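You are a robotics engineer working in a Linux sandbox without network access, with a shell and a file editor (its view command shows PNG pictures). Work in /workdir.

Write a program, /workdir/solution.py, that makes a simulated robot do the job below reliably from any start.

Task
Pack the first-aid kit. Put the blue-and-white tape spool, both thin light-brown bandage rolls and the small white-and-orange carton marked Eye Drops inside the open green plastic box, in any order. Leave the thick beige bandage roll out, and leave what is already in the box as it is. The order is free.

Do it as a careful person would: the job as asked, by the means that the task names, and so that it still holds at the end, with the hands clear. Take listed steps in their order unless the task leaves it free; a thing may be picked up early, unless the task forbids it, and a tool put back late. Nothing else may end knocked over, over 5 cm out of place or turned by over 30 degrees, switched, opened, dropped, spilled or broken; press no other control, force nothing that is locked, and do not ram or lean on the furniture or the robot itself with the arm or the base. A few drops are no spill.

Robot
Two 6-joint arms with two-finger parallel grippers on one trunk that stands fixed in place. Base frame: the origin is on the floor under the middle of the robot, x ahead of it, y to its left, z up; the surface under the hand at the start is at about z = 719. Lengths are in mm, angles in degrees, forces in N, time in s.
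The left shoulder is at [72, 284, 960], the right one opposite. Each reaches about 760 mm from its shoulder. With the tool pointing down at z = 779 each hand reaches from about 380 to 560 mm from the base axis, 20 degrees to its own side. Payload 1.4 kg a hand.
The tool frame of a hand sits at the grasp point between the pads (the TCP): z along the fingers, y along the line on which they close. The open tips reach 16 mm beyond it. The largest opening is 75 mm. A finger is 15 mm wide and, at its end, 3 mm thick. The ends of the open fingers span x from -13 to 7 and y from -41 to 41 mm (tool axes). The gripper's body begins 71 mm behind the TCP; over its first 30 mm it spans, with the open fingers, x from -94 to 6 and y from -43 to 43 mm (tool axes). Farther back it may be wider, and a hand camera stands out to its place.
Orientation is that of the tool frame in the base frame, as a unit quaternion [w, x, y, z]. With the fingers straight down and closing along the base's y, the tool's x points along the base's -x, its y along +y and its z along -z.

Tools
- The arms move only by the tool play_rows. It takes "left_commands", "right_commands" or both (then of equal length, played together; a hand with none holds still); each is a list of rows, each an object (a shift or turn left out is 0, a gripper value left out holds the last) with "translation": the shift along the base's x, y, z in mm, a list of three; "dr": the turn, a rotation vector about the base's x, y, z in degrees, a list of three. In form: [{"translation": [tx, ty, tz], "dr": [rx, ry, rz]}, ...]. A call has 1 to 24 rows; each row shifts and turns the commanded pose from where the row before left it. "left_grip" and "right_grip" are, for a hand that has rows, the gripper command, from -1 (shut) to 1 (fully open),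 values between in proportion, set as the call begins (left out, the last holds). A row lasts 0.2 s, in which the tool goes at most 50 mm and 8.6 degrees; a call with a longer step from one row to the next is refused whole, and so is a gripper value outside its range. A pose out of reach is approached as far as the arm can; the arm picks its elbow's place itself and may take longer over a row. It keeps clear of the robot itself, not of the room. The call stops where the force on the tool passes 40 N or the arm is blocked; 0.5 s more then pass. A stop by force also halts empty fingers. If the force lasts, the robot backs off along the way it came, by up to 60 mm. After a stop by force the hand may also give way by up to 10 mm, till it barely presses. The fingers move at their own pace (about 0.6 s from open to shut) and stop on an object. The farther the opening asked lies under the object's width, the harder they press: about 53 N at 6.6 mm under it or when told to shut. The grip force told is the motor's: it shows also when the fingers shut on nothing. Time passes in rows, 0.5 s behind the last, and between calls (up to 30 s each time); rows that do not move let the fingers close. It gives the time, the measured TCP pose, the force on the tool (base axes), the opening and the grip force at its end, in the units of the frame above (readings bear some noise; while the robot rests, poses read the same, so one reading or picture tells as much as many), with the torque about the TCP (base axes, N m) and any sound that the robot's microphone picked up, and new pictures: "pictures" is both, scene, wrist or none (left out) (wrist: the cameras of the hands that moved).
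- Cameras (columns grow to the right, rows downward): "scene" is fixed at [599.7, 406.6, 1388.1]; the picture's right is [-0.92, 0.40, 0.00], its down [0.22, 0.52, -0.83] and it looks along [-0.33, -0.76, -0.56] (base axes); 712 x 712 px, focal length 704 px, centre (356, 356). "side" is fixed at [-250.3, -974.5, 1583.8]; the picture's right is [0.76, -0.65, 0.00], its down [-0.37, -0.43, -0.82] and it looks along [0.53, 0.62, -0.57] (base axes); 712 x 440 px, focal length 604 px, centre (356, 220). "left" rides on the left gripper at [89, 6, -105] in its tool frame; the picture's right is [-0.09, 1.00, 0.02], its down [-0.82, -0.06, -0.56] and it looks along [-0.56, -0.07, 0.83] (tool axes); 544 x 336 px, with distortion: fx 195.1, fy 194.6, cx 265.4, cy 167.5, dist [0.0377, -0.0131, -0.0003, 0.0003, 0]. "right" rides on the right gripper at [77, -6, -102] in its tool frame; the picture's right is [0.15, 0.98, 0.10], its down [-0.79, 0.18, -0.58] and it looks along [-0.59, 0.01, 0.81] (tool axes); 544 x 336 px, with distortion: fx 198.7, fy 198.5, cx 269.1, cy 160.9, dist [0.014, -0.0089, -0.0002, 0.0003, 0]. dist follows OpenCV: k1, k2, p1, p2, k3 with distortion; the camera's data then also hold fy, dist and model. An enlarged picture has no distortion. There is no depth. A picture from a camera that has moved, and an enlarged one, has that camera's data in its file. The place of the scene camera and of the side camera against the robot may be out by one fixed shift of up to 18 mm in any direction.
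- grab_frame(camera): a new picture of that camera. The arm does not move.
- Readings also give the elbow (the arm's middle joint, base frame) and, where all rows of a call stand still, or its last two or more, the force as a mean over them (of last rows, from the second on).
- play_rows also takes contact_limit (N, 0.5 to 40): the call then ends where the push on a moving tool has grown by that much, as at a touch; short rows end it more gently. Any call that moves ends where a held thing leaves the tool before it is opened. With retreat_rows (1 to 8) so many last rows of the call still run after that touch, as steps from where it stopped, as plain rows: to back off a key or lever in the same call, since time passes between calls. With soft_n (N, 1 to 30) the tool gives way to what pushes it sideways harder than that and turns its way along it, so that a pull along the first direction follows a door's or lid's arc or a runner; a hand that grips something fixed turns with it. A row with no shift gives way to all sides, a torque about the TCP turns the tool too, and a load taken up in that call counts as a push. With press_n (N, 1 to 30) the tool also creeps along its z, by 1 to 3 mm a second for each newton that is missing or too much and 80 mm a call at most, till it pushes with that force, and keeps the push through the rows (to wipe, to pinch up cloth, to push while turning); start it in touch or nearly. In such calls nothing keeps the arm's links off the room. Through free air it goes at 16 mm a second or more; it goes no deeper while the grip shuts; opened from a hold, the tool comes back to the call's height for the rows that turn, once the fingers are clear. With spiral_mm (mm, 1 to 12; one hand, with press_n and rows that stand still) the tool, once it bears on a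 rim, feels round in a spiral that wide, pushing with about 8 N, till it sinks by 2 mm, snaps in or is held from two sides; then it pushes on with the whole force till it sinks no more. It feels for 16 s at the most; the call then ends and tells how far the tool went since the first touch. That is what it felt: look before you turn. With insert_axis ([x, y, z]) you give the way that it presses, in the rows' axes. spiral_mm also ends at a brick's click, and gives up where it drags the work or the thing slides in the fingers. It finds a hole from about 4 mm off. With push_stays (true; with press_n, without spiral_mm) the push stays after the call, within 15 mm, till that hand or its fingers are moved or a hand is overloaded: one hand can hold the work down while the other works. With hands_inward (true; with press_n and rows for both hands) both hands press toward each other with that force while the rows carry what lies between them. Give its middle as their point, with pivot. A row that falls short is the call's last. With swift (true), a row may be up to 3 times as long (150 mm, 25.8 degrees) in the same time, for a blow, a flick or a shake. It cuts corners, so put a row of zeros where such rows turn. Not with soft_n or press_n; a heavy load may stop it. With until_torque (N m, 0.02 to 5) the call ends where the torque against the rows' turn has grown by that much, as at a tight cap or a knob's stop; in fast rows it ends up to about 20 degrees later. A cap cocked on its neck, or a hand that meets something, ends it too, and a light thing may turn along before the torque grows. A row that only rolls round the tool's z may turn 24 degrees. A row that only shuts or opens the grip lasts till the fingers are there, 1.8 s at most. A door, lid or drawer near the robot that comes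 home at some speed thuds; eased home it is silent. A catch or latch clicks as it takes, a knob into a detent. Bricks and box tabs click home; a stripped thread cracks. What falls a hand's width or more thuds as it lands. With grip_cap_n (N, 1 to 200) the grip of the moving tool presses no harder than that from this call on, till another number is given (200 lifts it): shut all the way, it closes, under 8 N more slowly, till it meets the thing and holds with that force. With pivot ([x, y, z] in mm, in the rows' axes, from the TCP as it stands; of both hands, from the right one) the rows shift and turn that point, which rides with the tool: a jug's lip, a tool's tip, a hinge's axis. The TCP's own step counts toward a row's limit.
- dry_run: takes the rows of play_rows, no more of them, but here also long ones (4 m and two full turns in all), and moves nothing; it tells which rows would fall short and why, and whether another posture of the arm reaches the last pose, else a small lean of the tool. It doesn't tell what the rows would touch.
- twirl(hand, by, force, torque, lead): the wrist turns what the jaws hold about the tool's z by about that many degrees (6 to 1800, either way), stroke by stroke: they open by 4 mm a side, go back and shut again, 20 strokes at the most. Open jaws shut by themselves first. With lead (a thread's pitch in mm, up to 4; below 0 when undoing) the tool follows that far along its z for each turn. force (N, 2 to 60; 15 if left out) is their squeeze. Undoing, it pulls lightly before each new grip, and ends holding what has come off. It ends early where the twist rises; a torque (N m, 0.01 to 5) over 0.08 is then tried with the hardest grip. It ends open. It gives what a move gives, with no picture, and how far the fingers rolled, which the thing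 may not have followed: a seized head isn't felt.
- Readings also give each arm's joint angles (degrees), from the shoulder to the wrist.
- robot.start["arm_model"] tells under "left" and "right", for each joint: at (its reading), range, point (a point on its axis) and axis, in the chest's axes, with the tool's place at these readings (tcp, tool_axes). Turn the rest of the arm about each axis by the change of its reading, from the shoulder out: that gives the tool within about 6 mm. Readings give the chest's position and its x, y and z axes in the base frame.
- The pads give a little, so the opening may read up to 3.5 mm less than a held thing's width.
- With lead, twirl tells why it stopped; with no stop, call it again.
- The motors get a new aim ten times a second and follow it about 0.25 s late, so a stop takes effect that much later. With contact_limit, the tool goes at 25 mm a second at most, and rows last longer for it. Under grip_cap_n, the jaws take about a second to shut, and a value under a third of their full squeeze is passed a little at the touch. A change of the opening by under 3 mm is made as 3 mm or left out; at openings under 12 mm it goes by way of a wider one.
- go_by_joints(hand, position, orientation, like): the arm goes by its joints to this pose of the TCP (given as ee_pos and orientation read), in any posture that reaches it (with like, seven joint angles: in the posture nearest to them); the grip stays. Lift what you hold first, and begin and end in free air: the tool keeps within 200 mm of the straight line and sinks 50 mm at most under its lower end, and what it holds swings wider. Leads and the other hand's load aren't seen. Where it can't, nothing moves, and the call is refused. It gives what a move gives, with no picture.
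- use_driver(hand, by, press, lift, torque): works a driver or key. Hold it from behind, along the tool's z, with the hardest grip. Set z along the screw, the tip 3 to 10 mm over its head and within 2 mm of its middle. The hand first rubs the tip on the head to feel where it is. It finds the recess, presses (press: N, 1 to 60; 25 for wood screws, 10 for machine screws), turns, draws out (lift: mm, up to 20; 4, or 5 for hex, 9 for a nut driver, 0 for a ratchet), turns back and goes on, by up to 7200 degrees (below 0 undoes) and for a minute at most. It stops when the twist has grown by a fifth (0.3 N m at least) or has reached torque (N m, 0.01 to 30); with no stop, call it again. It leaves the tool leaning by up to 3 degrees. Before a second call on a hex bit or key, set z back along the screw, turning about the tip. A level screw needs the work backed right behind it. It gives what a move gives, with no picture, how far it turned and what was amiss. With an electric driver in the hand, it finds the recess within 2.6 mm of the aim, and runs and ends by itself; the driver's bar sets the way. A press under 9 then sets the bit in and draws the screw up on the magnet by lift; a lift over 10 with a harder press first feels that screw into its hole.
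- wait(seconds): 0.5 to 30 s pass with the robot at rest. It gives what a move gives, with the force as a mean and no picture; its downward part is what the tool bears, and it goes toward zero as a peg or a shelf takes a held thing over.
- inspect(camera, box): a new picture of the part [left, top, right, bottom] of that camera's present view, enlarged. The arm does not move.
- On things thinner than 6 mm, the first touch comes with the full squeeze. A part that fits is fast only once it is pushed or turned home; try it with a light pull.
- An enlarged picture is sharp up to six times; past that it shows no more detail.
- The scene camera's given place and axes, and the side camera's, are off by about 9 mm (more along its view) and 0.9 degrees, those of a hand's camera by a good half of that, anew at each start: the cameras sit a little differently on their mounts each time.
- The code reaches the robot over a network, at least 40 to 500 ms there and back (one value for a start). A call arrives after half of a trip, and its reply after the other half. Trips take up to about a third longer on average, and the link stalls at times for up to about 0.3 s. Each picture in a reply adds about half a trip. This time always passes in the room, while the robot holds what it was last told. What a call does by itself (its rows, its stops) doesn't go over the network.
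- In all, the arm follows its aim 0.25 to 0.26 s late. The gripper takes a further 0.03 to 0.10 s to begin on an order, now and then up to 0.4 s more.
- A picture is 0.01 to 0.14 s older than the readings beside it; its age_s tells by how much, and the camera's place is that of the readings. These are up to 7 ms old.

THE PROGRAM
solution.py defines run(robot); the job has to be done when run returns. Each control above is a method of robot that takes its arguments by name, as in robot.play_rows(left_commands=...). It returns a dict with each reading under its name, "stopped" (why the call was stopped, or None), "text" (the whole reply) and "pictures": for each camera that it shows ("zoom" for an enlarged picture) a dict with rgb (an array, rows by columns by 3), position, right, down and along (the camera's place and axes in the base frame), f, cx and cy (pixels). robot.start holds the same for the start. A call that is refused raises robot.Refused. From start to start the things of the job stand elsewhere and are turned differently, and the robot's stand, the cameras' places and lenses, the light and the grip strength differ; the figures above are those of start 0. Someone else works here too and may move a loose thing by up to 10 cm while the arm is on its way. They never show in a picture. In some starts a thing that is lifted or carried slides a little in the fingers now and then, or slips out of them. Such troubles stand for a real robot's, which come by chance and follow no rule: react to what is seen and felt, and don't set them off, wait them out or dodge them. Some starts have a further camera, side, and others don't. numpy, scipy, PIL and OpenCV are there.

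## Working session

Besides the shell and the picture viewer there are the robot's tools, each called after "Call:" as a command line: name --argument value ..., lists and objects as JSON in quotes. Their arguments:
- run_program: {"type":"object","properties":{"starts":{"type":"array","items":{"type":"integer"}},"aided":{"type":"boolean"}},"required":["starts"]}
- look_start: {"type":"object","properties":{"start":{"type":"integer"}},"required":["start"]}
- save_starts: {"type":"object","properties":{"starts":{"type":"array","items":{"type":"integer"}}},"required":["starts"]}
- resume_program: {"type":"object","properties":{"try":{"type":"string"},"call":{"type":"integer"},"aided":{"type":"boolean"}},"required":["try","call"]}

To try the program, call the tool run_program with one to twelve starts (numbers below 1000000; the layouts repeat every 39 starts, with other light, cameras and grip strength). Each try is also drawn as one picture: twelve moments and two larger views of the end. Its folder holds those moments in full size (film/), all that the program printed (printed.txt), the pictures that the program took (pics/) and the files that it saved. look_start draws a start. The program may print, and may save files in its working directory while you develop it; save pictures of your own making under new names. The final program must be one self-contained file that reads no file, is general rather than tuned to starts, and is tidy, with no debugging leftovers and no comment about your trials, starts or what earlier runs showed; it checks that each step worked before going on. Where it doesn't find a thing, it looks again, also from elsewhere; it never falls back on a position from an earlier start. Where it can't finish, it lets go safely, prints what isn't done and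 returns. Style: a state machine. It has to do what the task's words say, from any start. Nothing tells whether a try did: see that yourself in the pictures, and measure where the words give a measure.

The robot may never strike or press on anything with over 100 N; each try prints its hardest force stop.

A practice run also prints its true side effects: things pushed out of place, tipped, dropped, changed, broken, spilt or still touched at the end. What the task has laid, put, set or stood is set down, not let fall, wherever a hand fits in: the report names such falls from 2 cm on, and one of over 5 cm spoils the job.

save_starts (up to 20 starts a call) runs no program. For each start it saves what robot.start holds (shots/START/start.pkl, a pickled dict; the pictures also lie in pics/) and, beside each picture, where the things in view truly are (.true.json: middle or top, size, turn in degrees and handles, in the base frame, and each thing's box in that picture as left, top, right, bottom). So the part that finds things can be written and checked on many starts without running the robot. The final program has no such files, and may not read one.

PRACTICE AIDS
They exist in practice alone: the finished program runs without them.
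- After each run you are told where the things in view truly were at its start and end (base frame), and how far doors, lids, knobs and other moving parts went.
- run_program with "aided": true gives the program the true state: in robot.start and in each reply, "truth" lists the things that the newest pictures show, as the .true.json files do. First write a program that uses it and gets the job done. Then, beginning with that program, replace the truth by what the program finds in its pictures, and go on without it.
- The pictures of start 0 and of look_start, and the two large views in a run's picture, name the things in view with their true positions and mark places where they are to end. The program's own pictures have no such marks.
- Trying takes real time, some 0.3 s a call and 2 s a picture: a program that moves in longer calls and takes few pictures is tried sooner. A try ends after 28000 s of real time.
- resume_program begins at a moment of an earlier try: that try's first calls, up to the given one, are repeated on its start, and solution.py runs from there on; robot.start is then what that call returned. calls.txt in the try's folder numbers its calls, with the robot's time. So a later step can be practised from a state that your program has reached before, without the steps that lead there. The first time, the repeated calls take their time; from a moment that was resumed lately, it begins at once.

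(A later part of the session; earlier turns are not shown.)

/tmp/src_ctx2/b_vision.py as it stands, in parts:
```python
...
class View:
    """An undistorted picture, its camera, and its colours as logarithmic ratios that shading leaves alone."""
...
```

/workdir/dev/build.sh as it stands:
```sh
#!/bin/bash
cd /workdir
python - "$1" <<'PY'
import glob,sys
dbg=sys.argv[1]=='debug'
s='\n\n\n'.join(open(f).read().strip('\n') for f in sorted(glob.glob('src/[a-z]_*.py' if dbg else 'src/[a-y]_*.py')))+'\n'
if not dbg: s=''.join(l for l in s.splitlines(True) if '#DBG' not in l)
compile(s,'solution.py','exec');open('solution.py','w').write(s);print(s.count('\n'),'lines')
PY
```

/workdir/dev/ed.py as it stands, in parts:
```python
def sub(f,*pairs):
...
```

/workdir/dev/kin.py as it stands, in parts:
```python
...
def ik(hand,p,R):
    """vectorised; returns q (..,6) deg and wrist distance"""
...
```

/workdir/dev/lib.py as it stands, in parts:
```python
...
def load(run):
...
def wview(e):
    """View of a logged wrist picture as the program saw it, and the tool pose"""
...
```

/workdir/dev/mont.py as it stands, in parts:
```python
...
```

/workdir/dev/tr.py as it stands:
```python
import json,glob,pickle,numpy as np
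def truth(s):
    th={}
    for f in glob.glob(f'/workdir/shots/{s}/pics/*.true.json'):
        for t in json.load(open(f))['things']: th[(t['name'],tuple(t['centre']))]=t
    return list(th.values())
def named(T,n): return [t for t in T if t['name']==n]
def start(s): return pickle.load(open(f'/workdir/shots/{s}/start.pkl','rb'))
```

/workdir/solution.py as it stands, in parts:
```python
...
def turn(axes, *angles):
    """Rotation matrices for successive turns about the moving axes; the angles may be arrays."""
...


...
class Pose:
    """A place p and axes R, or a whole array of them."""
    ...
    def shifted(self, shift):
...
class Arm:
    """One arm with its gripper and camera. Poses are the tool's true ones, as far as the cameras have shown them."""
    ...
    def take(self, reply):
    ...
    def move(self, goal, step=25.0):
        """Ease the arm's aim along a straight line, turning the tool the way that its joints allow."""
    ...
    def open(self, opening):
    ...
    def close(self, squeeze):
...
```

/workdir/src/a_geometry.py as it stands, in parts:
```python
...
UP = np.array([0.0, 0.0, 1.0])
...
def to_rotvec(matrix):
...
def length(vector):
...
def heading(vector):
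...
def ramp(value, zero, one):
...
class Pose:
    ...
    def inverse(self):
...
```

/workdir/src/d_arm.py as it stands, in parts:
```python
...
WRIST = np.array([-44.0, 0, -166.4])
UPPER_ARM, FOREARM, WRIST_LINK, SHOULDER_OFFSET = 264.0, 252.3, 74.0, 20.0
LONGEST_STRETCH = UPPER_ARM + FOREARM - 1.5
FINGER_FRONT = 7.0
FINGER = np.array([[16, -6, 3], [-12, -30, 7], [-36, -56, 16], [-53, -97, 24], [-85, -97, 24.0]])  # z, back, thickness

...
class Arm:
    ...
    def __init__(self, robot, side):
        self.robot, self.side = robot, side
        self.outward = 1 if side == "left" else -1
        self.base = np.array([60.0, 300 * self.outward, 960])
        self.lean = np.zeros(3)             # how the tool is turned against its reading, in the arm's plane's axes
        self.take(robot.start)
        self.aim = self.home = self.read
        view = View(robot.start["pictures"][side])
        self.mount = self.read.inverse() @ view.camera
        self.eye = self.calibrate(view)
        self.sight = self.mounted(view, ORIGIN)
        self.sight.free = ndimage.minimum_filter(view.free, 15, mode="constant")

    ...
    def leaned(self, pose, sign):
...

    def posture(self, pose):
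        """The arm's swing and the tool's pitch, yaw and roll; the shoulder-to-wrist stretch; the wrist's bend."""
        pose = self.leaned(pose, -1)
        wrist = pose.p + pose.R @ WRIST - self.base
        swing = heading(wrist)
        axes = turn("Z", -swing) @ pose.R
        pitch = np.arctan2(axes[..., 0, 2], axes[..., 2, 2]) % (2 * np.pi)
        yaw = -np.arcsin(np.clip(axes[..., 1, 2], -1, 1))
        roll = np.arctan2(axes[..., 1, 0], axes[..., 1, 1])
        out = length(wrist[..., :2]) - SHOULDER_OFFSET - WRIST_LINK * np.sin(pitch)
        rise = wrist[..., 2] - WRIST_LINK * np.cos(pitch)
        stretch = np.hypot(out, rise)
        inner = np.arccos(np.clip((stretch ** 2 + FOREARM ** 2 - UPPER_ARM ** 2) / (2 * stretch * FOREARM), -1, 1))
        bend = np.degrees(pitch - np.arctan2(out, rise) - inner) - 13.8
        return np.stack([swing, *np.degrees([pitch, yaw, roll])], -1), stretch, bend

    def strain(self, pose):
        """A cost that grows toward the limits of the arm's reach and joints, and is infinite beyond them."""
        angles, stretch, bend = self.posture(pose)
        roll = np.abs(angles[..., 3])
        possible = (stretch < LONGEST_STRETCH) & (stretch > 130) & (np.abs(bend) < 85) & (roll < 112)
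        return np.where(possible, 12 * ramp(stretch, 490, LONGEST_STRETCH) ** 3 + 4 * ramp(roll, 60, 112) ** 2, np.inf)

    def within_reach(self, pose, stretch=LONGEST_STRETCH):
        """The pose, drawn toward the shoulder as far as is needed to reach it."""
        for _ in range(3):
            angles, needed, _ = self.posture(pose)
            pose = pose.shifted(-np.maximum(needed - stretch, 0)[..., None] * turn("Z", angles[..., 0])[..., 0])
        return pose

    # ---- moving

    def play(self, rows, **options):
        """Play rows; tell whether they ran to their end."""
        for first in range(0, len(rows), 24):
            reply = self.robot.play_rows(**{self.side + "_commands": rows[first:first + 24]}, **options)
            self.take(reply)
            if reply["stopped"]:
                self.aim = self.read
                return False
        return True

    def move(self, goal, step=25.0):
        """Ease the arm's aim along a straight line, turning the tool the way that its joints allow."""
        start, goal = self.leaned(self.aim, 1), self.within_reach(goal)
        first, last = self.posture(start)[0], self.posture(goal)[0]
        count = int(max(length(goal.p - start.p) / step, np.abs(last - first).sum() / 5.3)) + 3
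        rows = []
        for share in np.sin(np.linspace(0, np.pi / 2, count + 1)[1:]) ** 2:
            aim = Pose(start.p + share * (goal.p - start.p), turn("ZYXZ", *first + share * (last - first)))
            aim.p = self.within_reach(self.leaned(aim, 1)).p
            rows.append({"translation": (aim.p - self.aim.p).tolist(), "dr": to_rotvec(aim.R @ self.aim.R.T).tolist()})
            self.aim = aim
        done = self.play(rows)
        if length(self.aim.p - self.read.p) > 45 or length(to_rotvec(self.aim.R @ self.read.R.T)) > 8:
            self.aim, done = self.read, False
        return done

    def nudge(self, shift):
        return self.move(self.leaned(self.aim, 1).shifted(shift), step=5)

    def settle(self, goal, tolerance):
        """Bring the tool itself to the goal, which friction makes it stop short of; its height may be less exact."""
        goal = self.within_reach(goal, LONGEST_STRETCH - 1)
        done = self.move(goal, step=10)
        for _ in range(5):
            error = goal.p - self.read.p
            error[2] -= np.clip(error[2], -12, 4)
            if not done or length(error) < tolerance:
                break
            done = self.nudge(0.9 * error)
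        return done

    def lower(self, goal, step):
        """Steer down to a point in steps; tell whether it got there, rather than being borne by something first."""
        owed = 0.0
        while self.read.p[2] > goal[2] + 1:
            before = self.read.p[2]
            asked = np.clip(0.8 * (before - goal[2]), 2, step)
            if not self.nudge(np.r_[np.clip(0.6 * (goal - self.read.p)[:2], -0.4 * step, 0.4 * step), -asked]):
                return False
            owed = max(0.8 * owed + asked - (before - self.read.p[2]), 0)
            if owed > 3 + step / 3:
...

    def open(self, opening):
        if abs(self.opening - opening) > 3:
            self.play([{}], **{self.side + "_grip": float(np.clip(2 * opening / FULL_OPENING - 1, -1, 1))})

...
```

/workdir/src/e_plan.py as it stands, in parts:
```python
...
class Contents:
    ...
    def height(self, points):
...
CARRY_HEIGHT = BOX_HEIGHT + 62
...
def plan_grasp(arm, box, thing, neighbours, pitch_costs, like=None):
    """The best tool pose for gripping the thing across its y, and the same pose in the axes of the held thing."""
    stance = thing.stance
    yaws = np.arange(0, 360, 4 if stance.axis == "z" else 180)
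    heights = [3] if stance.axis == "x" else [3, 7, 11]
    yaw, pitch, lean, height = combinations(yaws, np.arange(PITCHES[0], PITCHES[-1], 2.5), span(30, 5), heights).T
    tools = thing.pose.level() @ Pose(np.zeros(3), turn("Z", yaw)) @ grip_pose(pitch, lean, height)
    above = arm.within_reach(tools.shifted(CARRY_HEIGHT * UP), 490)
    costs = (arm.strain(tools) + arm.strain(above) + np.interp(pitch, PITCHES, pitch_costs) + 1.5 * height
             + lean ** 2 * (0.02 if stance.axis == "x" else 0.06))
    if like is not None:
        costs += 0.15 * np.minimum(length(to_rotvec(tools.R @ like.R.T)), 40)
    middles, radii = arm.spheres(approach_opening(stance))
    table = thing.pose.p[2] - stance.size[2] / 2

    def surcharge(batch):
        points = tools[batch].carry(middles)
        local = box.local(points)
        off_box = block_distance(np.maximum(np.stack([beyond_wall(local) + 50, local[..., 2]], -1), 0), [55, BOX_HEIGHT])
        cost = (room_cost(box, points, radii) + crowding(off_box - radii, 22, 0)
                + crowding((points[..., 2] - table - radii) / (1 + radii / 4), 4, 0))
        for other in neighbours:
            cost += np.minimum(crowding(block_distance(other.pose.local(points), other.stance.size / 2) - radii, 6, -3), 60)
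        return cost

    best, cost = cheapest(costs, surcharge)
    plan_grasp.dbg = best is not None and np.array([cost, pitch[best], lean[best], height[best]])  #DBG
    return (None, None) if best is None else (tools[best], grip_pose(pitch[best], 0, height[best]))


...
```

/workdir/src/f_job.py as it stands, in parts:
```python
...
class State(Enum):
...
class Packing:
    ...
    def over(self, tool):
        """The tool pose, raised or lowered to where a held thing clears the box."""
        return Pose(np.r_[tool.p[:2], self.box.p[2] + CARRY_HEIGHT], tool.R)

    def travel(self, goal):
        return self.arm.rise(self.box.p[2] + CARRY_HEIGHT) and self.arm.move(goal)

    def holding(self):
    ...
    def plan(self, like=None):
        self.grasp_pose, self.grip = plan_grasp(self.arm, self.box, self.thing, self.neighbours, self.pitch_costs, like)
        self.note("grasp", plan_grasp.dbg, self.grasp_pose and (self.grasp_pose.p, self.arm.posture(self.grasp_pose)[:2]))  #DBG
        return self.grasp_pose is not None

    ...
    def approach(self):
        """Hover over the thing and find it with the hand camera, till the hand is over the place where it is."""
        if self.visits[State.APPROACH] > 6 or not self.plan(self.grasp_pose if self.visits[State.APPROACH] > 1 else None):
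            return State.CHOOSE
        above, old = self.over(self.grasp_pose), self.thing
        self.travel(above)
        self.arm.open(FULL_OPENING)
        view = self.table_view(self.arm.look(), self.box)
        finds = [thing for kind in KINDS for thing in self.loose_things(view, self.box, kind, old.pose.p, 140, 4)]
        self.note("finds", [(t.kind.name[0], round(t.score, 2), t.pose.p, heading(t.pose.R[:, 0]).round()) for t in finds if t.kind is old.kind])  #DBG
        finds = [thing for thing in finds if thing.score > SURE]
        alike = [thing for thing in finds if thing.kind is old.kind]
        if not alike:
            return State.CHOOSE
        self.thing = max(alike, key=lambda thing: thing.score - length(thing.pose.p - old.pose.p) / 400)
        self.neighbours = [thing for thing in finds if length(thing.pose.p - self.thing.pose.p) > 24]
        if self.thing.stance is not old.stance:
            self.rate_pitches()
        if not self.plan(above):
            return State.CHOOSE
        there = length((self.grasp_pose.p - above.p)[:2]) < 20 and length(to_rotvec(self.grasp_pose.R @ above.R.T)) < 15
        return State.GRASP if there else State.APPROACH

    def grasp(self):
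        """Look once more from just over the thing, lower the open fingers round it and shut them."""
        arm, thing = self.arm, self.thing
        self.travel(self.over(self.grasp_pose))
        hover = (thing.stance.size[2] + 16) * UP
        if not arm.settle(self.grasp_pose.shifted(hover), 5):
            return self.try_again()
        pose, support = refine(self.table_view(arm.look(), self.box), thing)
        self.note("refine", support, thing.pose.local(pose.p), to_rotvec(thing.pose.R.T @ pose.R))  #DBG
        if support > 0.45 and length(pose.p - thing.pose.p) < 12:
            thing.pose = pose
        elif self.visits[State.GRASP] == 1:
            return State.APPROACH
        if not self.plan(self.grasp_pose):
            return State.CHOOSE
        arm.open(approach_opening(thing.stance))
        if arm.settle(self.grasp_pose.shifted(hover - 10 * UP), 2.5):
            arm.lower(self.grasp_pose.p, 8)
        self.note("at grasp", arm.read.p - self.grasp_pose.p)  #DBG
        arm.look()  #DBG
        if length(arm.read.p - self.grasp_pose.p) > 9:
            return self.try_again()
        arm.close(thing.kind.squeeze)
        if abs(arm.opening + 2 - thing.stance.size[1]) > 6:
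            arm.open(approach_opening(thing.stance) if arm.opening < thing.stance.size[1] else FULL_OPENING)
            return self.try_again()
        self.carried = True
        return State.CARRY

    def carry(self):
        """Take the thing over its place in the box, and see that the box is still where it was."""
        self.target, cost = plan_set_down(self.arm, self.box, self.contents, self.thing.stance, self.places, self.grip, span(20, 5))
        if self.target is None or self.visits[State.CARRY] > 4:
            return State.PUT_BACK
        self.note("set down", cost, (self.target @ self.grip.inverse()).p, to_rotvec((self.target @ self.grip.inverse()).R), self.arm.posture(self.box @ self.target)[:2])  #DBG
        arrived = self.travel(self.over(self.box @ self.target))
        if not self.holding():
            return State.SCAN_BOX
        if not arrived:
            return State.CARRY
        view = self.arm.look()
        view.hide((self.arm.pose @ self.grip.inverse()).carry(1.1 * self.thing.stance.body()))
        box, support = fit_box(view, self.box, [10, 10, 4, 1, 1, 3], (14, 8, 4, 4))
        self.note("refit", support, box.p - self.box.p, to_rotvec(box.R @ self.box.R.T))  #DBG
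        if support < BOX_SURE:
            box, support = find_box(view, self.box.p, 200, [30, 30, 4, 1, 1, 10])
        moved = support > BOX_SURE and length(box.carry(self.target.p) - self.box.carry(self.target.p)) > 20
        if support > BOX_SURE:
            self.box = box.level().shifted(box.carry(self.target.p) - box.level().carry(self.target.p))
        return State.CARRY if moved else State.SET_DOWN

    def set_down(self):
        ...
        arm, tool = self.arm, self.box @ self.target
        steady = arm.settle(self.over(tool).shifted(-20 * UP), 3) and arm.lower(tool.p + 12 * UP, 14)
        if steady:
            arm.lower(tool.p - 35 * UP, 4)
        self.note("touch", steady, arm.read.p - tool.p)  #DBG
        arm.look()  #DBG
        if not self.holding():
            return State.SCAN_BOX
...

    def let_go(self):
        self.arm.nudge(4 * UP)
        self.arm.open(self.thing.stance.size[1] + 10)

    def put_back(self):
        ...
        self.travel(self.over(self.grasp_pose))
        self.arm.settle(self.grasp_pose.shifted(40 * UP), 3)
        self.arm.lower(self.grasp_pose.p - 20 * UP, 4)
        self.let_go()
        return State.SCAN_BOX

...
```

```bash
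cd /workdir; dev/build.sh; cat >> solution.py <<'E'

def run(robot):
    np.set_printoptions(precision=1, suppress=True, linewidth=250, floatmode='fixed', sign=' ')
    f=open('log.txt','w')
    a=Arm(robot,'right')
    def log(tag,r):
        a.take(r);print(tag,r['t'],a.read.p[[0,2]],'lag',a.aim.p-a.read.p,'q',np.array(r['right_joint angles'])[[1,3,4]],'F',np.array(r['right_ft_force'])[[0,2]],file=f)
    def rows(tag,d,n):
        a.aim=a.aim.shifted(np.array(d,float));log(tag,robot.play_rows(right_commands=[{'translation':(np.array(d)/n).tolist()}]*n))
    G=Pose(np.array([661,-430,900.]),turn('ZYXZ',-7,150,28,41))
    a.move(G)
    for k in range(3): log('wait',robot.wait(seconds=.5))
    for k in range(4): rows('zero1',[0,0,0],1)
    for k in range(3): rows('zero3',[0,0,0],3)
    for k in range(4): rows('tiny',[0,0.1,0],1)
    for k in range(3): log('wait',robot.wait(seconds=.5))
    for k in range(4): rows('tiny3',[0,0.1,0],3)
    for k in range(3): rows('tiny8',[0,0.1,0],8)
    for k in range(8): rows('d3x1',[0,0,-3],1)
    for k in range(2): log('wait',robot.wait(seconds=.5))
    for k in range(8): rows('d3x3',[0,0,-3],3)
    rows('up',[0,0,5],1)
    for k in range(4): log('wait',robot.wait(seconds=.5))
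    f.close()
E
```

```text
1101 lines
```

Call:
run_program --starts '[13]' --aided true

```text
start 13: the program ran to its end; ended at 59 s after 48 calls; force stops 0; side effects: none; picture: runs/009_start13/film.png
truly, at the start (base frame, mm): tape spool middle [706.0, -255.0, 734.0], turned 135.0 degrees; first-aid box middle [640.0, -372.0, 758.0], turned -135.0 degrees; bandage roll middle [581.0, -133.0, 734.0]; bandage roll middle [527.0, -226.0, 733.0]; eye drop carton middle [357.0, -7.0, 736.0], turned 172.0 degrees; plaster pack middle [480.0, -387.0, 727.0], turned -149.0 degrees; tablet strip middle [485.0, -397.0, 735.0], turned -149.0 degrees; antiseptic bottle middle [582.0, -314.0, 737.0], turned -45.0 degrees; ointment tube middle [529.0, -449.0, 727.0], turned -39.0 degrees; bottle cap middle [612.0, -283.0, 737.0], turned -45.0 degrees; tube cap middle [504.0, -480.0, 732.0], turned -39.0 degrees; medicine spoon middle [581.0, -388.0, 728.0], turned -133.0 degrees; short tablet strip middle [637.0, -288.0, 740.0], turned 45.0 degrees; cut tablet strip middle [626.0, -316.0, 727.0], turned -135.0 degrees; vitamin strip middle [614.0, -366.0, 727.0], turned -134.0 degrees; tablet strip middle [642.0, -210.0, 724.0], turned -41.0 degrees
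truly, at the end (base frame, mm): tape spool middle [706.0, -255.0, 734.0], turned 135.0 degrees; first-aid box middle [640.0, -372.0, 758.0], turned -135.0 degrees; bandage roll middle [581.0, -133.0, 734.0]; bandage roll middle [527.0, -226.0, 733.0]; eye drop carton middle [357.0, -7.0, 736.0], turned 172.0 degrees; empty foil wrapper middle [620.0, -396.0, 731.0], its own corners [[602.0, -369.0, 730.0], [587.0, -396.0, 731.0], [638.0, -424.0, 730.0], [653.0, -396.0, 730.0]], 100% lying open; antacid strip middle [668.0, -429.0, 727.0], turned -124.0 degrees; antiseptic bottle middle [685.0, -370.0, 740.0], turned -134.0 degrees; vitamin strip middle [614.0, -366.0, 727.0], turned -134.0 degrees; medicine spoon middle [581.0, -388.0, 728.0], turned -133.0 degrees; bottle cap middle [728.0, -411.0, 739.0], turned -134.0 degrees; crepe bandage middle [572.0, -479.0, 743.0]; cut tablet strip middle [626.0, -316.0, 727.0], turned -135.0 degrees; antiseptic bottle middle [582.0, -314.0, 737.0], turned -45.0 degrees; ointment tube middle [529.0, -449.0, 727.0], turned -39.0 degrees; short tablet strip middle [637.0, -288.0, 740.0], turned 45.0 degrees
```

```bash
cd /workdir; sed -E 's/  */ /g; s/[][]//g' runs/009_start13/log.txt
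```

```text
wait 6.2  648.4 904.8 lag -1.6 -3.6 -4.8 q  66.6 23.7 58.9 F -6.0 -1.0
wait 7.3  648.4 904.8 lag -1.6 -3.6 -4.8 q  66.6 23.7 58.9 F -5.2 -1.2
wait 8.4  648.4 904.8 lag -1.6 -3.6 -4.8 q  66.6 23.7 58.9 F -6.0 -0.9
zero1 9.3  648.4 904.8 lag -1.6 -3.6 -4.8 q  66.6 23.7 58.9 F -6.4 -0.8
zero1 10.1  648.4 904.8 lag -1.6 -3.6 -4.8 q  66.6 23.7 58.9 F -5.9 -1.4
zero1 11.0  648.4 904.8 lag -1.6 -3.6 -4.8 q  66.6 23.7 58.9 F -6.3 0.3
zero1 11.9  648.4 904.8 lag -1.6 -3.6 -4.8 q  66.6 23.7 58.9 F -6.5 -0.2
zero3 13.1  648.4 904.8 lag -1.6 -3.6 -4.8 q  66.6 23.7 58.9 F -6.0 -0.1
zero3 14.4  648.4 904.8 lag -1.6 -3.6 -4.8 q  66.6 23.7 58.9 F -6.6 -0.1
zero3 15.6  648.4 904.8 lag -1.6 -3.6 -4.8 q  66.6 23.7 58.9 F -6.1 -1.1
tiny 16.5  648.4 904.8 lag -1.6 -3.5 -4.8 q  66.6 23.7 58.9 F -6.5 -0.9
tiny 17.3  648.4 904.8 lag -1.6 -3.3 -4.8 q  66.6 23.7 58.9 F -6.0 -1.2
tiny 18.1  648.4 904.8 lag -1.6 -3.2 -4.8 q  66.6 23.7 58.9 F -7.2 -0.2
tiny 19.0  646.2 896.1 lag  0.6 -3.0 3.9 q  66.8 25.0 58.4 F  4.5 -0.3
wait 20.1  646.1 895.9 lag  0.7 -3.0 4.1 q  66.8 25.0 58.4 F  3.8 0.2
wait 21.2  646.1 895.9 lag  0.7 -3.0 4.1 q  66.8 25.0 58.4 F  3.5 -0.1
wait 22.4  646.1 895.9 lag  0.7 -3.0 4.1 q  66.8 25.0 58.4 F  3.8 0.4
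tiny3 23.7  646.1 895.9 lag  0.7 -2.9 4.1 q  66.8 25.0 58.4 F  2.8 -0.2
tiny3 24.9  646.1 895.9 lag  0.7 -2.8 4.1 q  66.8 25.0 58.4 F  4.9 -0.1
tiny3 26.1  646.1 895.9 lag  0.7 -2.7 4.1 q  66.8 25.0 58.4 F  3.5 1.0
tiny3 27.4  646.1 895.9 lag  0.7 -2.6 4.1 q  66.8 25.0 58.4 F  3.1 0.6
tiny8 29.6  646.1 895.9 lag  0.7 -2.5 4.1 q  66.8 25.0 58.4 F  3.9 0.4
tiny8 32.0  646.1 895.9 lag  0.7 -2.4 4.1 q  66.8 25.0 58.4 F  3.0 0.6
tiny8 34.2  646.1 895.9 lag  0.7 -2.3 4.1 q  66.8 25.0 58.4 F  3.7 0.5
d3x1 35.1  644.0 889.1 lag  2.8 -2.6 7.9 q  66.3 27.2 57.4 F  8.4 0.6
d3x1 35.9  644.8 887.4 lag  2.0 -2.6 6.6 q  66.3 27.6 56.8 F  6.9 0.6
d3x1 36.8  644.1 880.7 lag  2.7 -2.4 10.3 q  66.0 29.7 55.4 F  7.7 -0.1
d3x1 37.6  644.5 878.3 lag  2.3 -2.4 9.7 q  65.8 30.8 54.5 F  12.7 0.5
d3x1 38.5  644.1 875.0 lag  2.7 -2.6 10.0 q  65.2 32.5 53.3 F  9.2 0.4
d3x1 39.3  644.7 873.9 lag  2.1 -2.6 8.1 q  65.1 33.1 52.6 F  15.9 0.5
d3x1 40.2  645.5 871.0 lag  1.3 -2.6 8.0 q  65.1 33.8 51.9 F  15.5 0.1
d3x1 41.0  644.9 867.0 lag  1.9 -2.3 9.0 q  65.1 34.7 51.1 F  13.7 0.3
wait 42.1  644.8 866.8 lag  2.0 -2.3 9.2 q  65.1 34.7 51.1 F  9.2 0.6
wait 43.2  644.8 866.8 lag  2.0 -2.3 9.2 q  65.1 34.7 51.1 F  8.9 0.7
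d3x3 44.6  644.2 863.6 lag  2.6 -2.5 9.4 q  64.8 36.0 50.3 F  9.1 -0.3
d3x3 45.9  645.4 862.1 lag  1.4 -2.0 7.9 q  64.8 36.5 49.5 F  8.1 -0.5
d3x3 47.2  644.3 856.2 lag  2.5 -2.3 10.8 q  64.7 37.8 48.5 F  2.1 -1.0
d3x3 48.5  644.0 853.2 lag  2.8 -2.2 10.8 q  64.5 38.9 47.7 F  9.4 0.6
d3x3 49.7  644.7 853.2 lag  2.1 -2.4 7.8 q  64.5 38.9 47.5 F  3.8 0.4
d3x3 51.0  644.8 850.6 lag  2.0 -2.0 7.4 q  64.6 39.4 46.9 F  2.2 -0.3
d3x3 52.4  646.6 850.0 lag  0.2 -3.1 5.0 q  64.6 39.8 46.1 F  14.1 0.6
d3x3 53.6  645.2 845.1 lag  1.6 -2.1 6.9 q  64.6 40.7 45.5 F  7.7 0.2
up 54.4  644.8 845.2 lag  2.0 -2.1 11.8 q  64.5 40.8 45.5 F  2.7 -1.5
wait 55.6  644.8 845.2 lag  2.0 -2.2 11.8 q  64.5 40.8 45.5 F  3.6 -1.6
wait 56.7  644.8 845.2 lag  2.0 -2.2 11.8 q  64.5 40.8 45.5 F  2.5 0.4
wait 57.9  644.8 845.2 lag  2.0 -2.2 11.8 q  64.5 40.8 45.5 F  3.8 -0.5
wait 59.0  644.8 845.2 lag  2.0 -2.2 11.8 q  64.5 40.8 45.5 F  3.7 -0.3
```

```bash
cd /workdir/dev; cat e9.py; cat > e14.py <<'E'
from lib import *
A=Arm.__new__(Arm);A.base=np.array([60.,-300,960]);A.lean=np.zeros(3)
def joints(P):
    a,st,bend=A.posture(P);el=180-np.degrees(np.arccos((UPPER_ARM**2+FOREARM**2-st**2)/(2*UPPER_ARM*FOREARM)))
    return np.array([a[0],a[1]-bend-el-13.8,el,bend,a[2],a[3]])
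for run in sys.argv[1:]:
    E=[e for e in load(run)[0] if e.get('side')=='right'];d=np.zeros(6);D=[];L=[]
    for e0,e in zip(E,E[1:]):
        P0,P=Pose(*e0['aim']),Pose(*e['aim']);a0,a1=A.posture(P0)[0],A.posture(P)[0]
        Q=np.array([joints(Pose(P0.p+s*(P.p-P0.p),turn('ZYXZ',*(a0+s*(a1-a0))))) for s in np.linspace(0,1,30)])
        for j in range(6):
            k=np.where(abs(Q[:,j]-Q[-1,j])>.06)[0]
            if len(k): d[j]=np.sign(Q[-1,j]-Q[k[-1],j])
        q=np.array(e['q'])[[0,1,3,4,5,6]]
        if not L: print(q,Q[-1])
        D.append(d.copy());L.append(np.r_[Q[-1],q])
    D=np.array(D);L=np.array(L);out=[]
    for j in range(6):
        s=np.sign(np.corrcoef(L[:,j],L[:,6+j])[0,1]);l=L[:,j]-s*L[:,6+j];l-=np.median(l)
        out.append(f"j{j}: h={(np.median(l[D[:,j]>0])-np.median(l[D[:,j]<0]))/2:.2f} sd={l[D[:,j]>0].std():.2f},{l[D[:,j]<0].std():.2f}")
    print(run,' | '.join(out))
E
python e14.py 008_start4 008_start8 008_start13 007_start17 006_start0
```

```text
from lib import *
import kin
D=pickle.load(open(f'/workdir/runs/{sys.argv[1]}/log.pkl','rb'))['log'];prev=None
np.set_printoptions(precision=2)
for e in D:
    if 'q' in e and e['side']=='right':
        q=np.array(e['q'])[[0,1,3,4,5,6]];qa=kin.ik('right',*e['aim'])[0];qa[4]+=90
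        if prev is not None and int(sys.argv[2])<=e['n']<=int(sys.argv[3]): print(e['n'],e['state'][:5],'dq',np.round(q-prev,1).tolist(),'lag',(qa-q),'F',e['F'])
        prev=q
[-19.6  50.0  63.0  37.7  73.5  93.3] [-19.6  50.6  49.1  37.7 -16.8  93.7]
008_start4 j0: h=0.16 sd=2.17,1.05 | j1: h=0.77 sd=1.89,1.95 | j2: h=0.19 sd=2.61,4.99 | j3: h=0.30 sd=2.13,1.05 | j4: h=0.12 sd=1.59,1.63 | j5: h=0.17 sd=3.72,4.40
[-21.0  62.9  40.7  57.0  62.9  92.2] [-21.1  63.5  26.9  56.9 -27.4  92.5]
008_start8 j0: h=0.12 sd=1.14,0.56 | j1: h=0.73 sd=0.98,2.06 | j2: h=0.26 sd=2.82,2.46 | j3: h=0.35 sd=1.50,1.60 | j4: h=0.25 sd=1.38,1.15 | j5: h=0.14 sd=4.15,4.15
[-27.2  59.0  45.5  78.1  67.8  86.6] [-27.3  59.3  31.9  78.0 -22.6  87.3]
008_start13 j0: h=0.16 sd=0.81,0.29 | j1: h=0.72 sd=1.36,1.24 | j2: h=0.08 sd=1.49,3.06 | j3: h=0.27 sd=1.82,1.07 | j4: h=0.19 sd=0.55,0.46 | j5: h=0.14 sd=2.84,2.49
[  0.3  57.5  56.4  32.3 109.0 -99.2] [  0.3  58.4  41.9  32.3  19.5 -99.5]
007_start17 j0: h=0.11 sd=1.63,0.41 | j1: h=0.59 sd=0.65,0.96 | j2: h=0.48 sd=1.18,1.96 | j3: h=0.38 sd=1.33,1.06 | j4: h=0.10 sd=0.95,0.47 | j5: h=0.06 sd=1.93,6.81
[-37.9  58.3  48.8  62.3  70.8  91.3] [-38.0  59.4  34.0  62.2 -19.7  91.8]
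006_start0 j0: h=0.21 sd=3.04,0.26 | j1: h=0.59 sd=0.81,1.14 | j2: h=0.56 sd=1.56,1.49 | j3: h=0.21 sd=1.30,1.52 | j4: h=0.12 sd=0.71,0.75 | j5: h=0.13 sd=0.29,3.94/workdir/dev/e14.py:4: RuntimeWarning: invalid value encountered in arccos
  a,st,bend=A.posture(P);el=180-np.degrees(np.arccos((UPPER_ARM**2+FOREARM**2-st**2)/(2*UPPER_ARM*FOREARM)))
```

```bash
cd /workdir/dev; python e9.py 008_start13 30 36 | cut -c1-130;  python e9.py 008_start13 58 65| cut -c1-130; python e9.py 008_start4 121 131| cut -c1-130; python - <<'E'
import sys;sys.argv=['x']
from e14 import *
import kin
np.set_printoptions(precision=2)
R=turn('ZYXZ',-7,150,28,41);P=A.within_reach(Pose(np.array([661,-430,900.]),R));print(P.p)
for k in range(0,17,2): print(k,kin.ik('right',P.p+[0,1.1*(k>0),-3*k],R)[0][1:4])
E
```

```text
30 set_d dq [-0.4, 2.7, -0.1, -2.2, 0.0, 0.0] lag [ -0.16  -0.42   1.68  -1.33 -55.90  -0.21] F [4.6, 0.7, 0.0]
31 set_d dq [-0.2, -0.4, 3.1, -1.4, 0.0, -0.1] lag [ -0.24  -0.31  -0.82  -0.37 -55.77  -0.39] F [6.3, -0.7, -1.1]
32 set_d dq [-0.1, 0.3, -4.4, 1.7, 0.0, -0.1] lag [ -0.23   0.44   0.44  -0.03 -55.72  -0.38] F [-5.1, 1.7, 0.1]
33 set_d dq [0.0, -0.4, 4.6, -1.4, 0.0, 0.0] lag [ -0.21  -2.19   1.91  -1.66 -55.73  -0.35] F [8.4, -1.0, -1.4]
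34 set_d dq [0.0, 0.7, -6.2, 2.9, 0.0, 0.0] lag [ -0.15  -0.41   2.04  -0.93 -55.76  -0.30] F [-4.6, 0.8, 1.7]
35 set_d dq [0.0, -1.4, 6.5, -3.0, 0.0, 0.0] lag [ -0.14  -1.40   1.18  -1.17 -55.76  -0.29] F [13.1, -0.8, -1.8]
36 set_d dq [0.0, 1.3, -2.7, -0.8, 0.0, 0.0] lag [ -0.17   1.69  -1.76   0.85 -55.75  -0.32] F [-0.8, 0.3, 1.4]
58 set_d dq [0.0, -0.1, 4.6, -1.6, 0.0, 0.0] lag [ -0.17  -0.89  -0.76  -0.14 -55.17  -0.08] F [8.8, -1.2, -1.3]
59 set_d dq [0.0, -0.3, -4.2, 1.6, 0.0, 0.0] lag [ -0.11   1.90  -2.46   1.69 -55.20  -0.03] F [-5.5, 0.6, 0.1]
60 set_d dq [0.0, 1.7, -0.5, -0.7, 0.0, 0.0] lag [ -0.07   1.79  -1.96   0.83 -55.22   0.02] F [-3.3, 0.4, 1.0]
61 set_d dq [0.0, 2.1, -1.0, -1.1, 0.0, 0.0] lag [ -0.02   1.27  -0.96   0.37 -55.24   0.06] F [3.2, 0.8, 0.0]
62 set_d dq [0.0, 0.9, 1.6, -1.8, 0.0, 0.0] lag [  0.03   1.65  -1.98   0.33 -55.27   0.11] F [-7.8, 1.3, 1.2]
63 set_d dq [0.0, 2.1, -0.9, -1.8, 0.0, 0.0] lag [  0.07   1.41  -1.66   0.88 -55.29   0.15] F [-8.9, 1.7, 0.8]
64 set_d dq [0.1, 0.9, 2.8, -2.6, 0.0, 0.0] lag [  0.01   0.19  -0.64  -0.01 -55.30   0.19] F [4.5, -0.6, 0.3]
65 set_d dq [0.0, 1.1, -2.2, 0.3, 0.0, 0.0] lag [ -0.01   1.30  -0.78  -0.19 -55.29   0.17] F [-3.9, 0.7, 1.5]
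121 set_d dq [-0.8, 5.6, -7.1, 1.5, -0.5, -0.7] lag [ 0.07 -3.03  7.45 -4.29 14.05 -0.21] F [-6.2, 1.7, 1.2]
122 set_d dq [0.0, -1.5, 9.0, -5.7, 0.0, 0.1] lag [ 0.17 -2.65  3.86 -2.90 13.99 -0.23] F [7.7, -1.7, -0.4]
123 set_d dq [0.0, 1.2, -2.6, 0.1, -0.1, 0.0] lag [ 0.23 -1.66  5.26 -3.99 14.05 -0.18] F [-0.3, 0.2, 1.0]
125 carry dq [0.0, -1.7, -5.5, 8.1, 0.0, -0.1] lag [ 0.02 -2.50  2.94 -1.38 14.06 -0.11] F [2.4, 0.5, -1.5]
126 carry dq [-0.2, -9.7, 23.5, -18.3, -0.6, 0.1] lag [-0.04 -2.06  2.28 -1.93 15.80  0.13] F [10.8, -2.8, -1.3]
128 set_d dq [-0.1, 0.9, -0.9, -1.4, -0.5, -0.1] lag [ 0.02 -0.19  2.30 -2.38 16.55 -0.03] F [-4.3, 1.7, 2.6]
129 set_d dq [0.0, 0.9, 1.0, -2.1, 0.0, 0.0] lag [ 0.11 -0.29  2.93 -2.73 16.48  0.04] F [1.4, 0.3, 1.4]
130 set_d dq [0.1, 0.4, 2.3, -3.0, 0.0, 0.0] lag [ 0.08 -0.02  2.54 -2.32 16.44  0.09] F [6.7, -1.3, 1.5]
131 set_d dq [-0.1, 0.3, 1.3, -4.0, 0.0, 0.0] lag [ 0.21  0.57  2.73 -0.70 16.41  0.11] F [1.8, 0.1, 2.9]
[ 646.84 -428.18  900.00]
0 [ 67.67  22.53  59.64]
2 [ 66.15  26.95  56.81]
4 [ 65.29  30.02  54.60]
6 [ 64.72  32.50  52.68]
8 [ 64.34  34.62  50.94]
10 [ 64.09  36.47  49.34]
12 [ 63.95  38.11  47.85]
14 [ 63.90  39.58  46.43]
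16 [ 63.91  40.91  45.09]
```

```bash
cd /workdir/dev; python - <<'E' 2>&1 | grep -v -i warn
import sys;sys.argv=['x']
from e14 import *
np.set_printoptions(precision=2)
def st(el): return np.sqrt(UPPER_ARM**2+FOREARM**2+2*UPPER_ARM*FOREARM*np.cos(np.radians(el-13.8)))
for run in('008_start4','008_start13','008_start8'):
    L=load(run)[0];o=[];o2=[]
    for e0,e in zip(L,L[1:]):
        if 'pic' in e and e['cam']=='right' and e0.get('side')=='right':
            v,tool=wview(e);rd=View(e['pic']).camera@Pose(*e['mount']).inverse();s=A.posture(rd)[1];o.append(s-st(e0['q'][3]))
            o2.append((e['n'],round(float(A.posture(Pose(*e0['aim']))[1]-st(e0['q'][3])),1),int(s)))
    print(run,'model err',np.min(o).round(2),np.max(o).round(2));print(' '.join(f'{n}:{d}@{s}' for n,d,s in o2 if s>480)[:700])
E
grep -h -o '| .*\|g=[0-9.]* .*[a-z]\{4,\}.*' ../runs/008_*/log.txt | sed -E 's/[-0-9.]+/N/g' | sort | uniq -c | sort -rn | head
```

```text
008_start4 model err -1.1 -0.16
26:-0.3@503 40:-2.2@493 70:-1.2@500 85:-2.7@488 92:-2.8@504 96:-1.2@490 120:-2.5@512 124:-2.9@513 127:-2.7@498 132:-3.6@494 135:-1.7@502 140:-3.7@493 143:-2.1@502 148:-3.5@493 179:-0.6@514 182:-0.9@505 192:-1.2@503 197:-2.8@509 209:-1.5@504
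008_start13 model err -0.71 0.43
4:-0.3@497 6:-0.2@481 29:0.3@514 37:0.7@514 40:-2.5@487 47:-0.5@481 53:1.4@513 66:0.3@513 91:0.6@507 95:-0.1@496 116:-0.1@508 128:-0.9@494 134:-0.3@506 138:0.7@493 158:0.2@496 178:-0.3@502 182:1.6@488 185:-1.1@515 188:-1.5@508 197:-0.4@511 201:-0.3@515 204:-1.3@509 209:-2.2@506 213:-0.7@515 216:-1.1@512 226:-0.4@511 230:-0.4@515 233:-1.0@507 238:0.2@514 242:-0.8@515 245:-1.9@509 254:1.2@509 258:-0.3@515 261:-0.8@508 266:-0.0@514 270:-0.3@515 273:-1.5@510 282:-0.4@513 286:0.6@514 289:-1.1@510 298:-0.9@506 302:-0.1@515 305:-1.2@514 309:-0.5@513 313:-0.6@515 316:-0.2@513 320:-0.9@514 324:-0.6@515 327:-2.4@511 336:-0.1@515 340:-1.2@516 343:-0.5@514 353:-1.1@515
008_start8 model err -1.05 0.12
4:-0.0@501 38:0.0@514 50:0.3@514 57:-0.2@494 80:0.8@499 90:-0.5@495 97:-1.0@501 101:0.8@488 120:0.7@505 132:-1.5@500 139:-0.0@504 143:-0.2@491 146:0.1@506 149:0.0@501 154:0.4@498 158:-0.9@509 161:-0.1@500 166:-1.2@501 170:0.5@510 173:-1.2@502 182:-0.5@498 186:-0.4@513 189:-0.7@503 194:-0.5@500 198:-0.9@512 201:-0.5@504 213:0.0@501 218:-0.1@515 221:-0.9@515 225:-0.5@502 230:-1.3@490 233:0.3@496 237:-1.0@483 240:-1.1@493 262:-0.0@504 266:-0.8@494
     64 g=N right_grip=N  
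     11 g=N grip_cap_n=N right_grip=N  
```

```bash
cd /workdir/dev; python - <<'E'
from ed import sub
sub('d_arm.py',
'FINGER_FRONT = 7.0\n','SWING, PITCH, YAW, TWIST, STRETCH, SLOPE = range(6)\nFINGER_FRONT = 7.0\n',
'''        self.aim = self.home = self.read
''','''        self.aim = self.home = self.read
        self.slack = 0.0                    # how far the tool trails its aim when it sinks freely
''',
('    def posture(','    # ---- moving'),'''    def posture(self, pose):
        """The arm's swing, the tool's pitch, yaw and twist, and the stretch and slope from shoulder to wrist."""
        pose = self.leaned(pose, -1)
        wrist = pose.p + pose.R @ WRIST - self.base
        swing = heading(wrist)
        axes = turn("Z", -swing) @ pose.R
        pitch = np.arctan2(axes[..., 0, 2], axes[..., 2, 2]) % (2 * np.pi)
        yaw = -np.arcsin(np.clip(axes[..., 1, 2], -1, 1))
        twist = np.arctan2(axes[..., 1, 0], axes[..., 1, 1])
        out = length(wrist[..., :2]) - SHOULDER_OFFSET - WRIST_LINK * np.sin(pitch)
        rise = wrist[..., 2] - WRIST_LINK * np.cos(pitch)
        slope = np.degrees(np.arctan2(out, rise))
        return np.stack([swing, *np.degrees([pitch, yaw, twist]), np.hypot(out, rise), slope], -1)

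    def pose_at(self, posture, lift=0.0):
        """The tool's pose in a posture, swung up round the shoulder by the lift."""
        rise = posture[STRETCH] * np.cos(np.radians(posture[SLOPE])) + lift
        out = SHOULDER_OFFSET + np.sqrt(max(posture[STRETCH] ** 2 - rise ** 2, 0))
        wrist = turn("Z", posture[SWING]) @ ([out, 0, rise] + WRIST_LINK * turn("Y", posture[PITCH])[:, 2])
        axes = turn("ZYXZ", *posture[:STRETCH])
        return self.leaned(Pose(self.base + wrist - axes @ WRIST, axes), 1)

    def strain(self, pose):
        """A cost that grows toward the limits of the arm's reach and joints, and is infinite beyond them."""
        _, pitch, _, twist, stretch, slope = np.moveaxis(self.posture(pose), -1, 0)
        inner = np.arccos(np.clip((stretch ** 2 + FOREARM ** 2 - UPPER_ARM ** 2) / (2 * stretch * FOREARM), -1, 1))
        bend = pitch - slope - np.degrees(inner) - 13.8
        possible = (stretch < LONGEST_STRETCH) & (stretch > 130) & (np.abs(bend) < 85) & (np.abs(twist) < 112)
        cost = 12 * ramp(stretch, 490, LONGEST_STRETCH) ** 3 + 4 * ramp(np.abs(twist), 60, 112) ** 2
        return np.where(possible, cost, np.inf)

    def within_reach(self, pose, stretch):
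        """The pose, drawn toward the shoulder as far as is needed to reach it with this stretch."""
        for _ in range(3):
            posture = self.posture(pose)
            excess = np.maximum(posture[..., STRETCH, None] - stretch, 0)
            pose = pose.shifted(-excess * turn("Z", posture[..., SWING])[..., 0])
        return pose

''',
('    def move(','    def open('),'''    def move(self, goal, step=25.0):
        """Ease the arm's aim along a straight line, turning the tool the way that its joints allow."""
        start = self.leaned(self.aim, 1)
        first, last = self.posture(start)[:STRETCH], self.posture(goal)[:STRETCH]
        count = int(max(length(goal.p - start.p) / step, np.abs(last - first).sum() / 5.3)) + 3
        rows = []
        for share in np.sin(np.linspace(0, np.pi / 2, count + 1)[1:]) ** 2:
            aim = Pose(start.p + share * (goal.p - start.p), turn("ZYXZ", *first + share * (last - first)))
            aim.p = self.within_reach(self.leaned(aim, 1), LONGEST_STRETCH + 2).p
            rows.append({"translation": (aim.p - self.aim.p).tolist(), "dr": to_rotvec(aim.R @ self.aim.R.T).tolist()})
            self.aim = aim
        done = self.play(rows)
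        if length(self.aim.p - self.read.p) > 50 or length(to_rotvec(self.aim.R @ self.read.R.T)) > 9:
            self.aim, done = self.read, False
        return done

    def lack(self, goal):
        """What the posture lacks of the goal's, leaving out the slope, which only sets the height."""
        lack = self.posture(goal) - self.posture(self.pose)
        lack[STRETCH] -= np.clip(lack[STRETCH], -0.8, 0.8)
        lack[SLOPE] = 0
        return lack

    def steer(self, goal, drop):
        """Make up for friction joint by joint, which keeps the joints from upsetting each other, and sink a little."""
        return self.move(self.pose_at(self.posture(self.leaned(self.aim, 1)) + 0.8 * self.lack(goal), -drop), step=6)

    def trim(self, goal):
        """Line the tool up with the way that leads down to the goal."""
        for _ in range(4):
            if length(self.pose_at(self.posture(self.pose) + self.lack(goal)).p - self.read.p) < 3:
                break
            if not self.steer(goal, 0):
                return False
        return True

    def hover(self, goal, height):
        """Come down through free air to about this height over the goal."""
        done = self.move(self.pose_at(self.posture(goal), height + 24), 12) and self.trim(goal) and self.steer(goal, 28)
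        self.slack = self.read.p[2] - self.aim.p[2]
        return done

    def lower(self, goal, height, step):
        """Sink in steps to this height over the goal; tell whether the tool got there or something bore it first."""
        while self.read.p[2] > goal.p[2] + height + 1:
            before = self.read.p[2]
            asked = np.clip(0.8 * (before - goal.p[2] - height), 2, step)
            if not self.steer(goal, asked):
                return False
            if self.read.p[2] - self.aim.p[2] > self.slack + 9 and before - self.read.p[2] < 0.5 * asked:
                return False
        return True

    def lift(self, height):
        """Raise the aim by this much, along the way that the tool came down."""
        aim = self.leaned(self.aim, 1)
        return self.move(aim.shifted((self.pose_at(self.posture(aim), 50).p - aim.p) * height / 50), step=12)

''')
sub('e_plan.py','above = arm.within_reach(tools.shifted(CARRY_HEIGHT * UP), 490)','above = arm.within_reach(tools.shifted(CARRY_HEIGHT * UP), 490)')
sub('f_job.py',
'''        return Pose(np.r_[tool.p[:2], self.box.p[2] + CARRY_HEIGHT], tool.R)
''','''        return self.arm.within_reach(Pose(np.r_[tool.p[:2], self.box.p[2] + CARRY_HEIGHT], tool.R), LONGEST_STRETCH - 3)
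''',
'''        return self.arm.rise(self.box.p[2] + CARRY_HEIGHT) and self.arm.move(goal)
''','''        """Rise clear of the box, then go to the goal."""
        under = self.box.p[2] + CARRY_HEIGHT - self.arm.aim.p[2]
        return (under < 15 or self.arm.lift(under)) and self.arm.move(goal)
''',
'''        there = length((self.grasp_pose.p - above.p)[:2]) < 20 and length(to_rotvec(self.grasp_pose.R @ above.R.T)) < 15
        return State.GRASP if there else State.APPROACH
''','''        off = above.inverse() @ self.over(self.grasp_pose)
        return State.GRASP if length(off.p) < 20 and length(to_rotvec(off.R)) < 15 else State.APPROACH
''',
'''        self.travel(self.over(self.grasp_pose))
        hover = (thing.stance.size[2] + 16) * UP
        if not arm.settle(self.grasp_pose.shifted(hover), 5):
''','''        if not arm.hover(self.grasp_pose, thing.stance.size[2] + 16):
''',
'''        if arm.settle(self.grasp_pose.shifted(hover - 10 * UP), 2.5):
            arm.lower(self.grasp_pose.p, 8)
''','''        if arm.trim(self.grasp_pose):
            arm.lower(self.grasp_pose, 0, 9)
''',
'''        steady = arm.settle(self.over(tool).shifted(-20 * UP), 3) and arm.lower(tool.p + 12 * UP, 14)
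        if steady:
            arm.lower(tool.p - 35 * UP, 4)
        self.note("touch", steady, arm.read.p - tool.p)  #DBG
''','''        if arm.hover(tool, self.over(tool).p[2] - tool.p[2] - 24) and arm.lower(tool, 10, 12):
            arm.lower(tool, -35, 5)
        self.note("touch", arm.slack, arm.read.p - tool.p)  #DBG
''',
'self.arm.nudge(4 * UP)','self.arm.lift(8)',
'''        self.arm.settle(self.grasp_pose.shifted(40 * UP), 3)
        self.arm.lower(self.grasp_pose.p - 20 * UP, 4)
''','''        self.arm.hover(self.grasp_pose, 40)
        self.arm.lower(self.grasp_pose, -20, 5)
''',
'self.arm.posture(self.grasp_pose)[:2]','self.arm.posture(self.grasp_pose)[1:5].round()','self.arm.posture(self.box @ self.target)[:2]','self.arm.posture(self.box @ self.target)[1:5].round()')
E
python - <<'E'
from lib import *
A=Arm(type('R',(),dict(start=start(0))),'right');A.lean=np.array([1.,2,0]);P=Pose(np.array([600,-400,760.]),turn('ZYXZ',-7,150,28,41));Q=A.pose_at(A.posture(P));print(Q.p-P.p,to_rotvec(Q.R@P.R.T),A.pose_at(A.posture(P),60).p-P.p)
E
python e11.py 008_start4 008_start8
```

```text
[ 0.0  0.0  0.0] [ 0.0  0.0 -0.0] [-6.4  0.5 60.0]
```

```bash
cd /workdir; python dev/e11.py 008_start4 008_start8
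```

```text
(no output)
```

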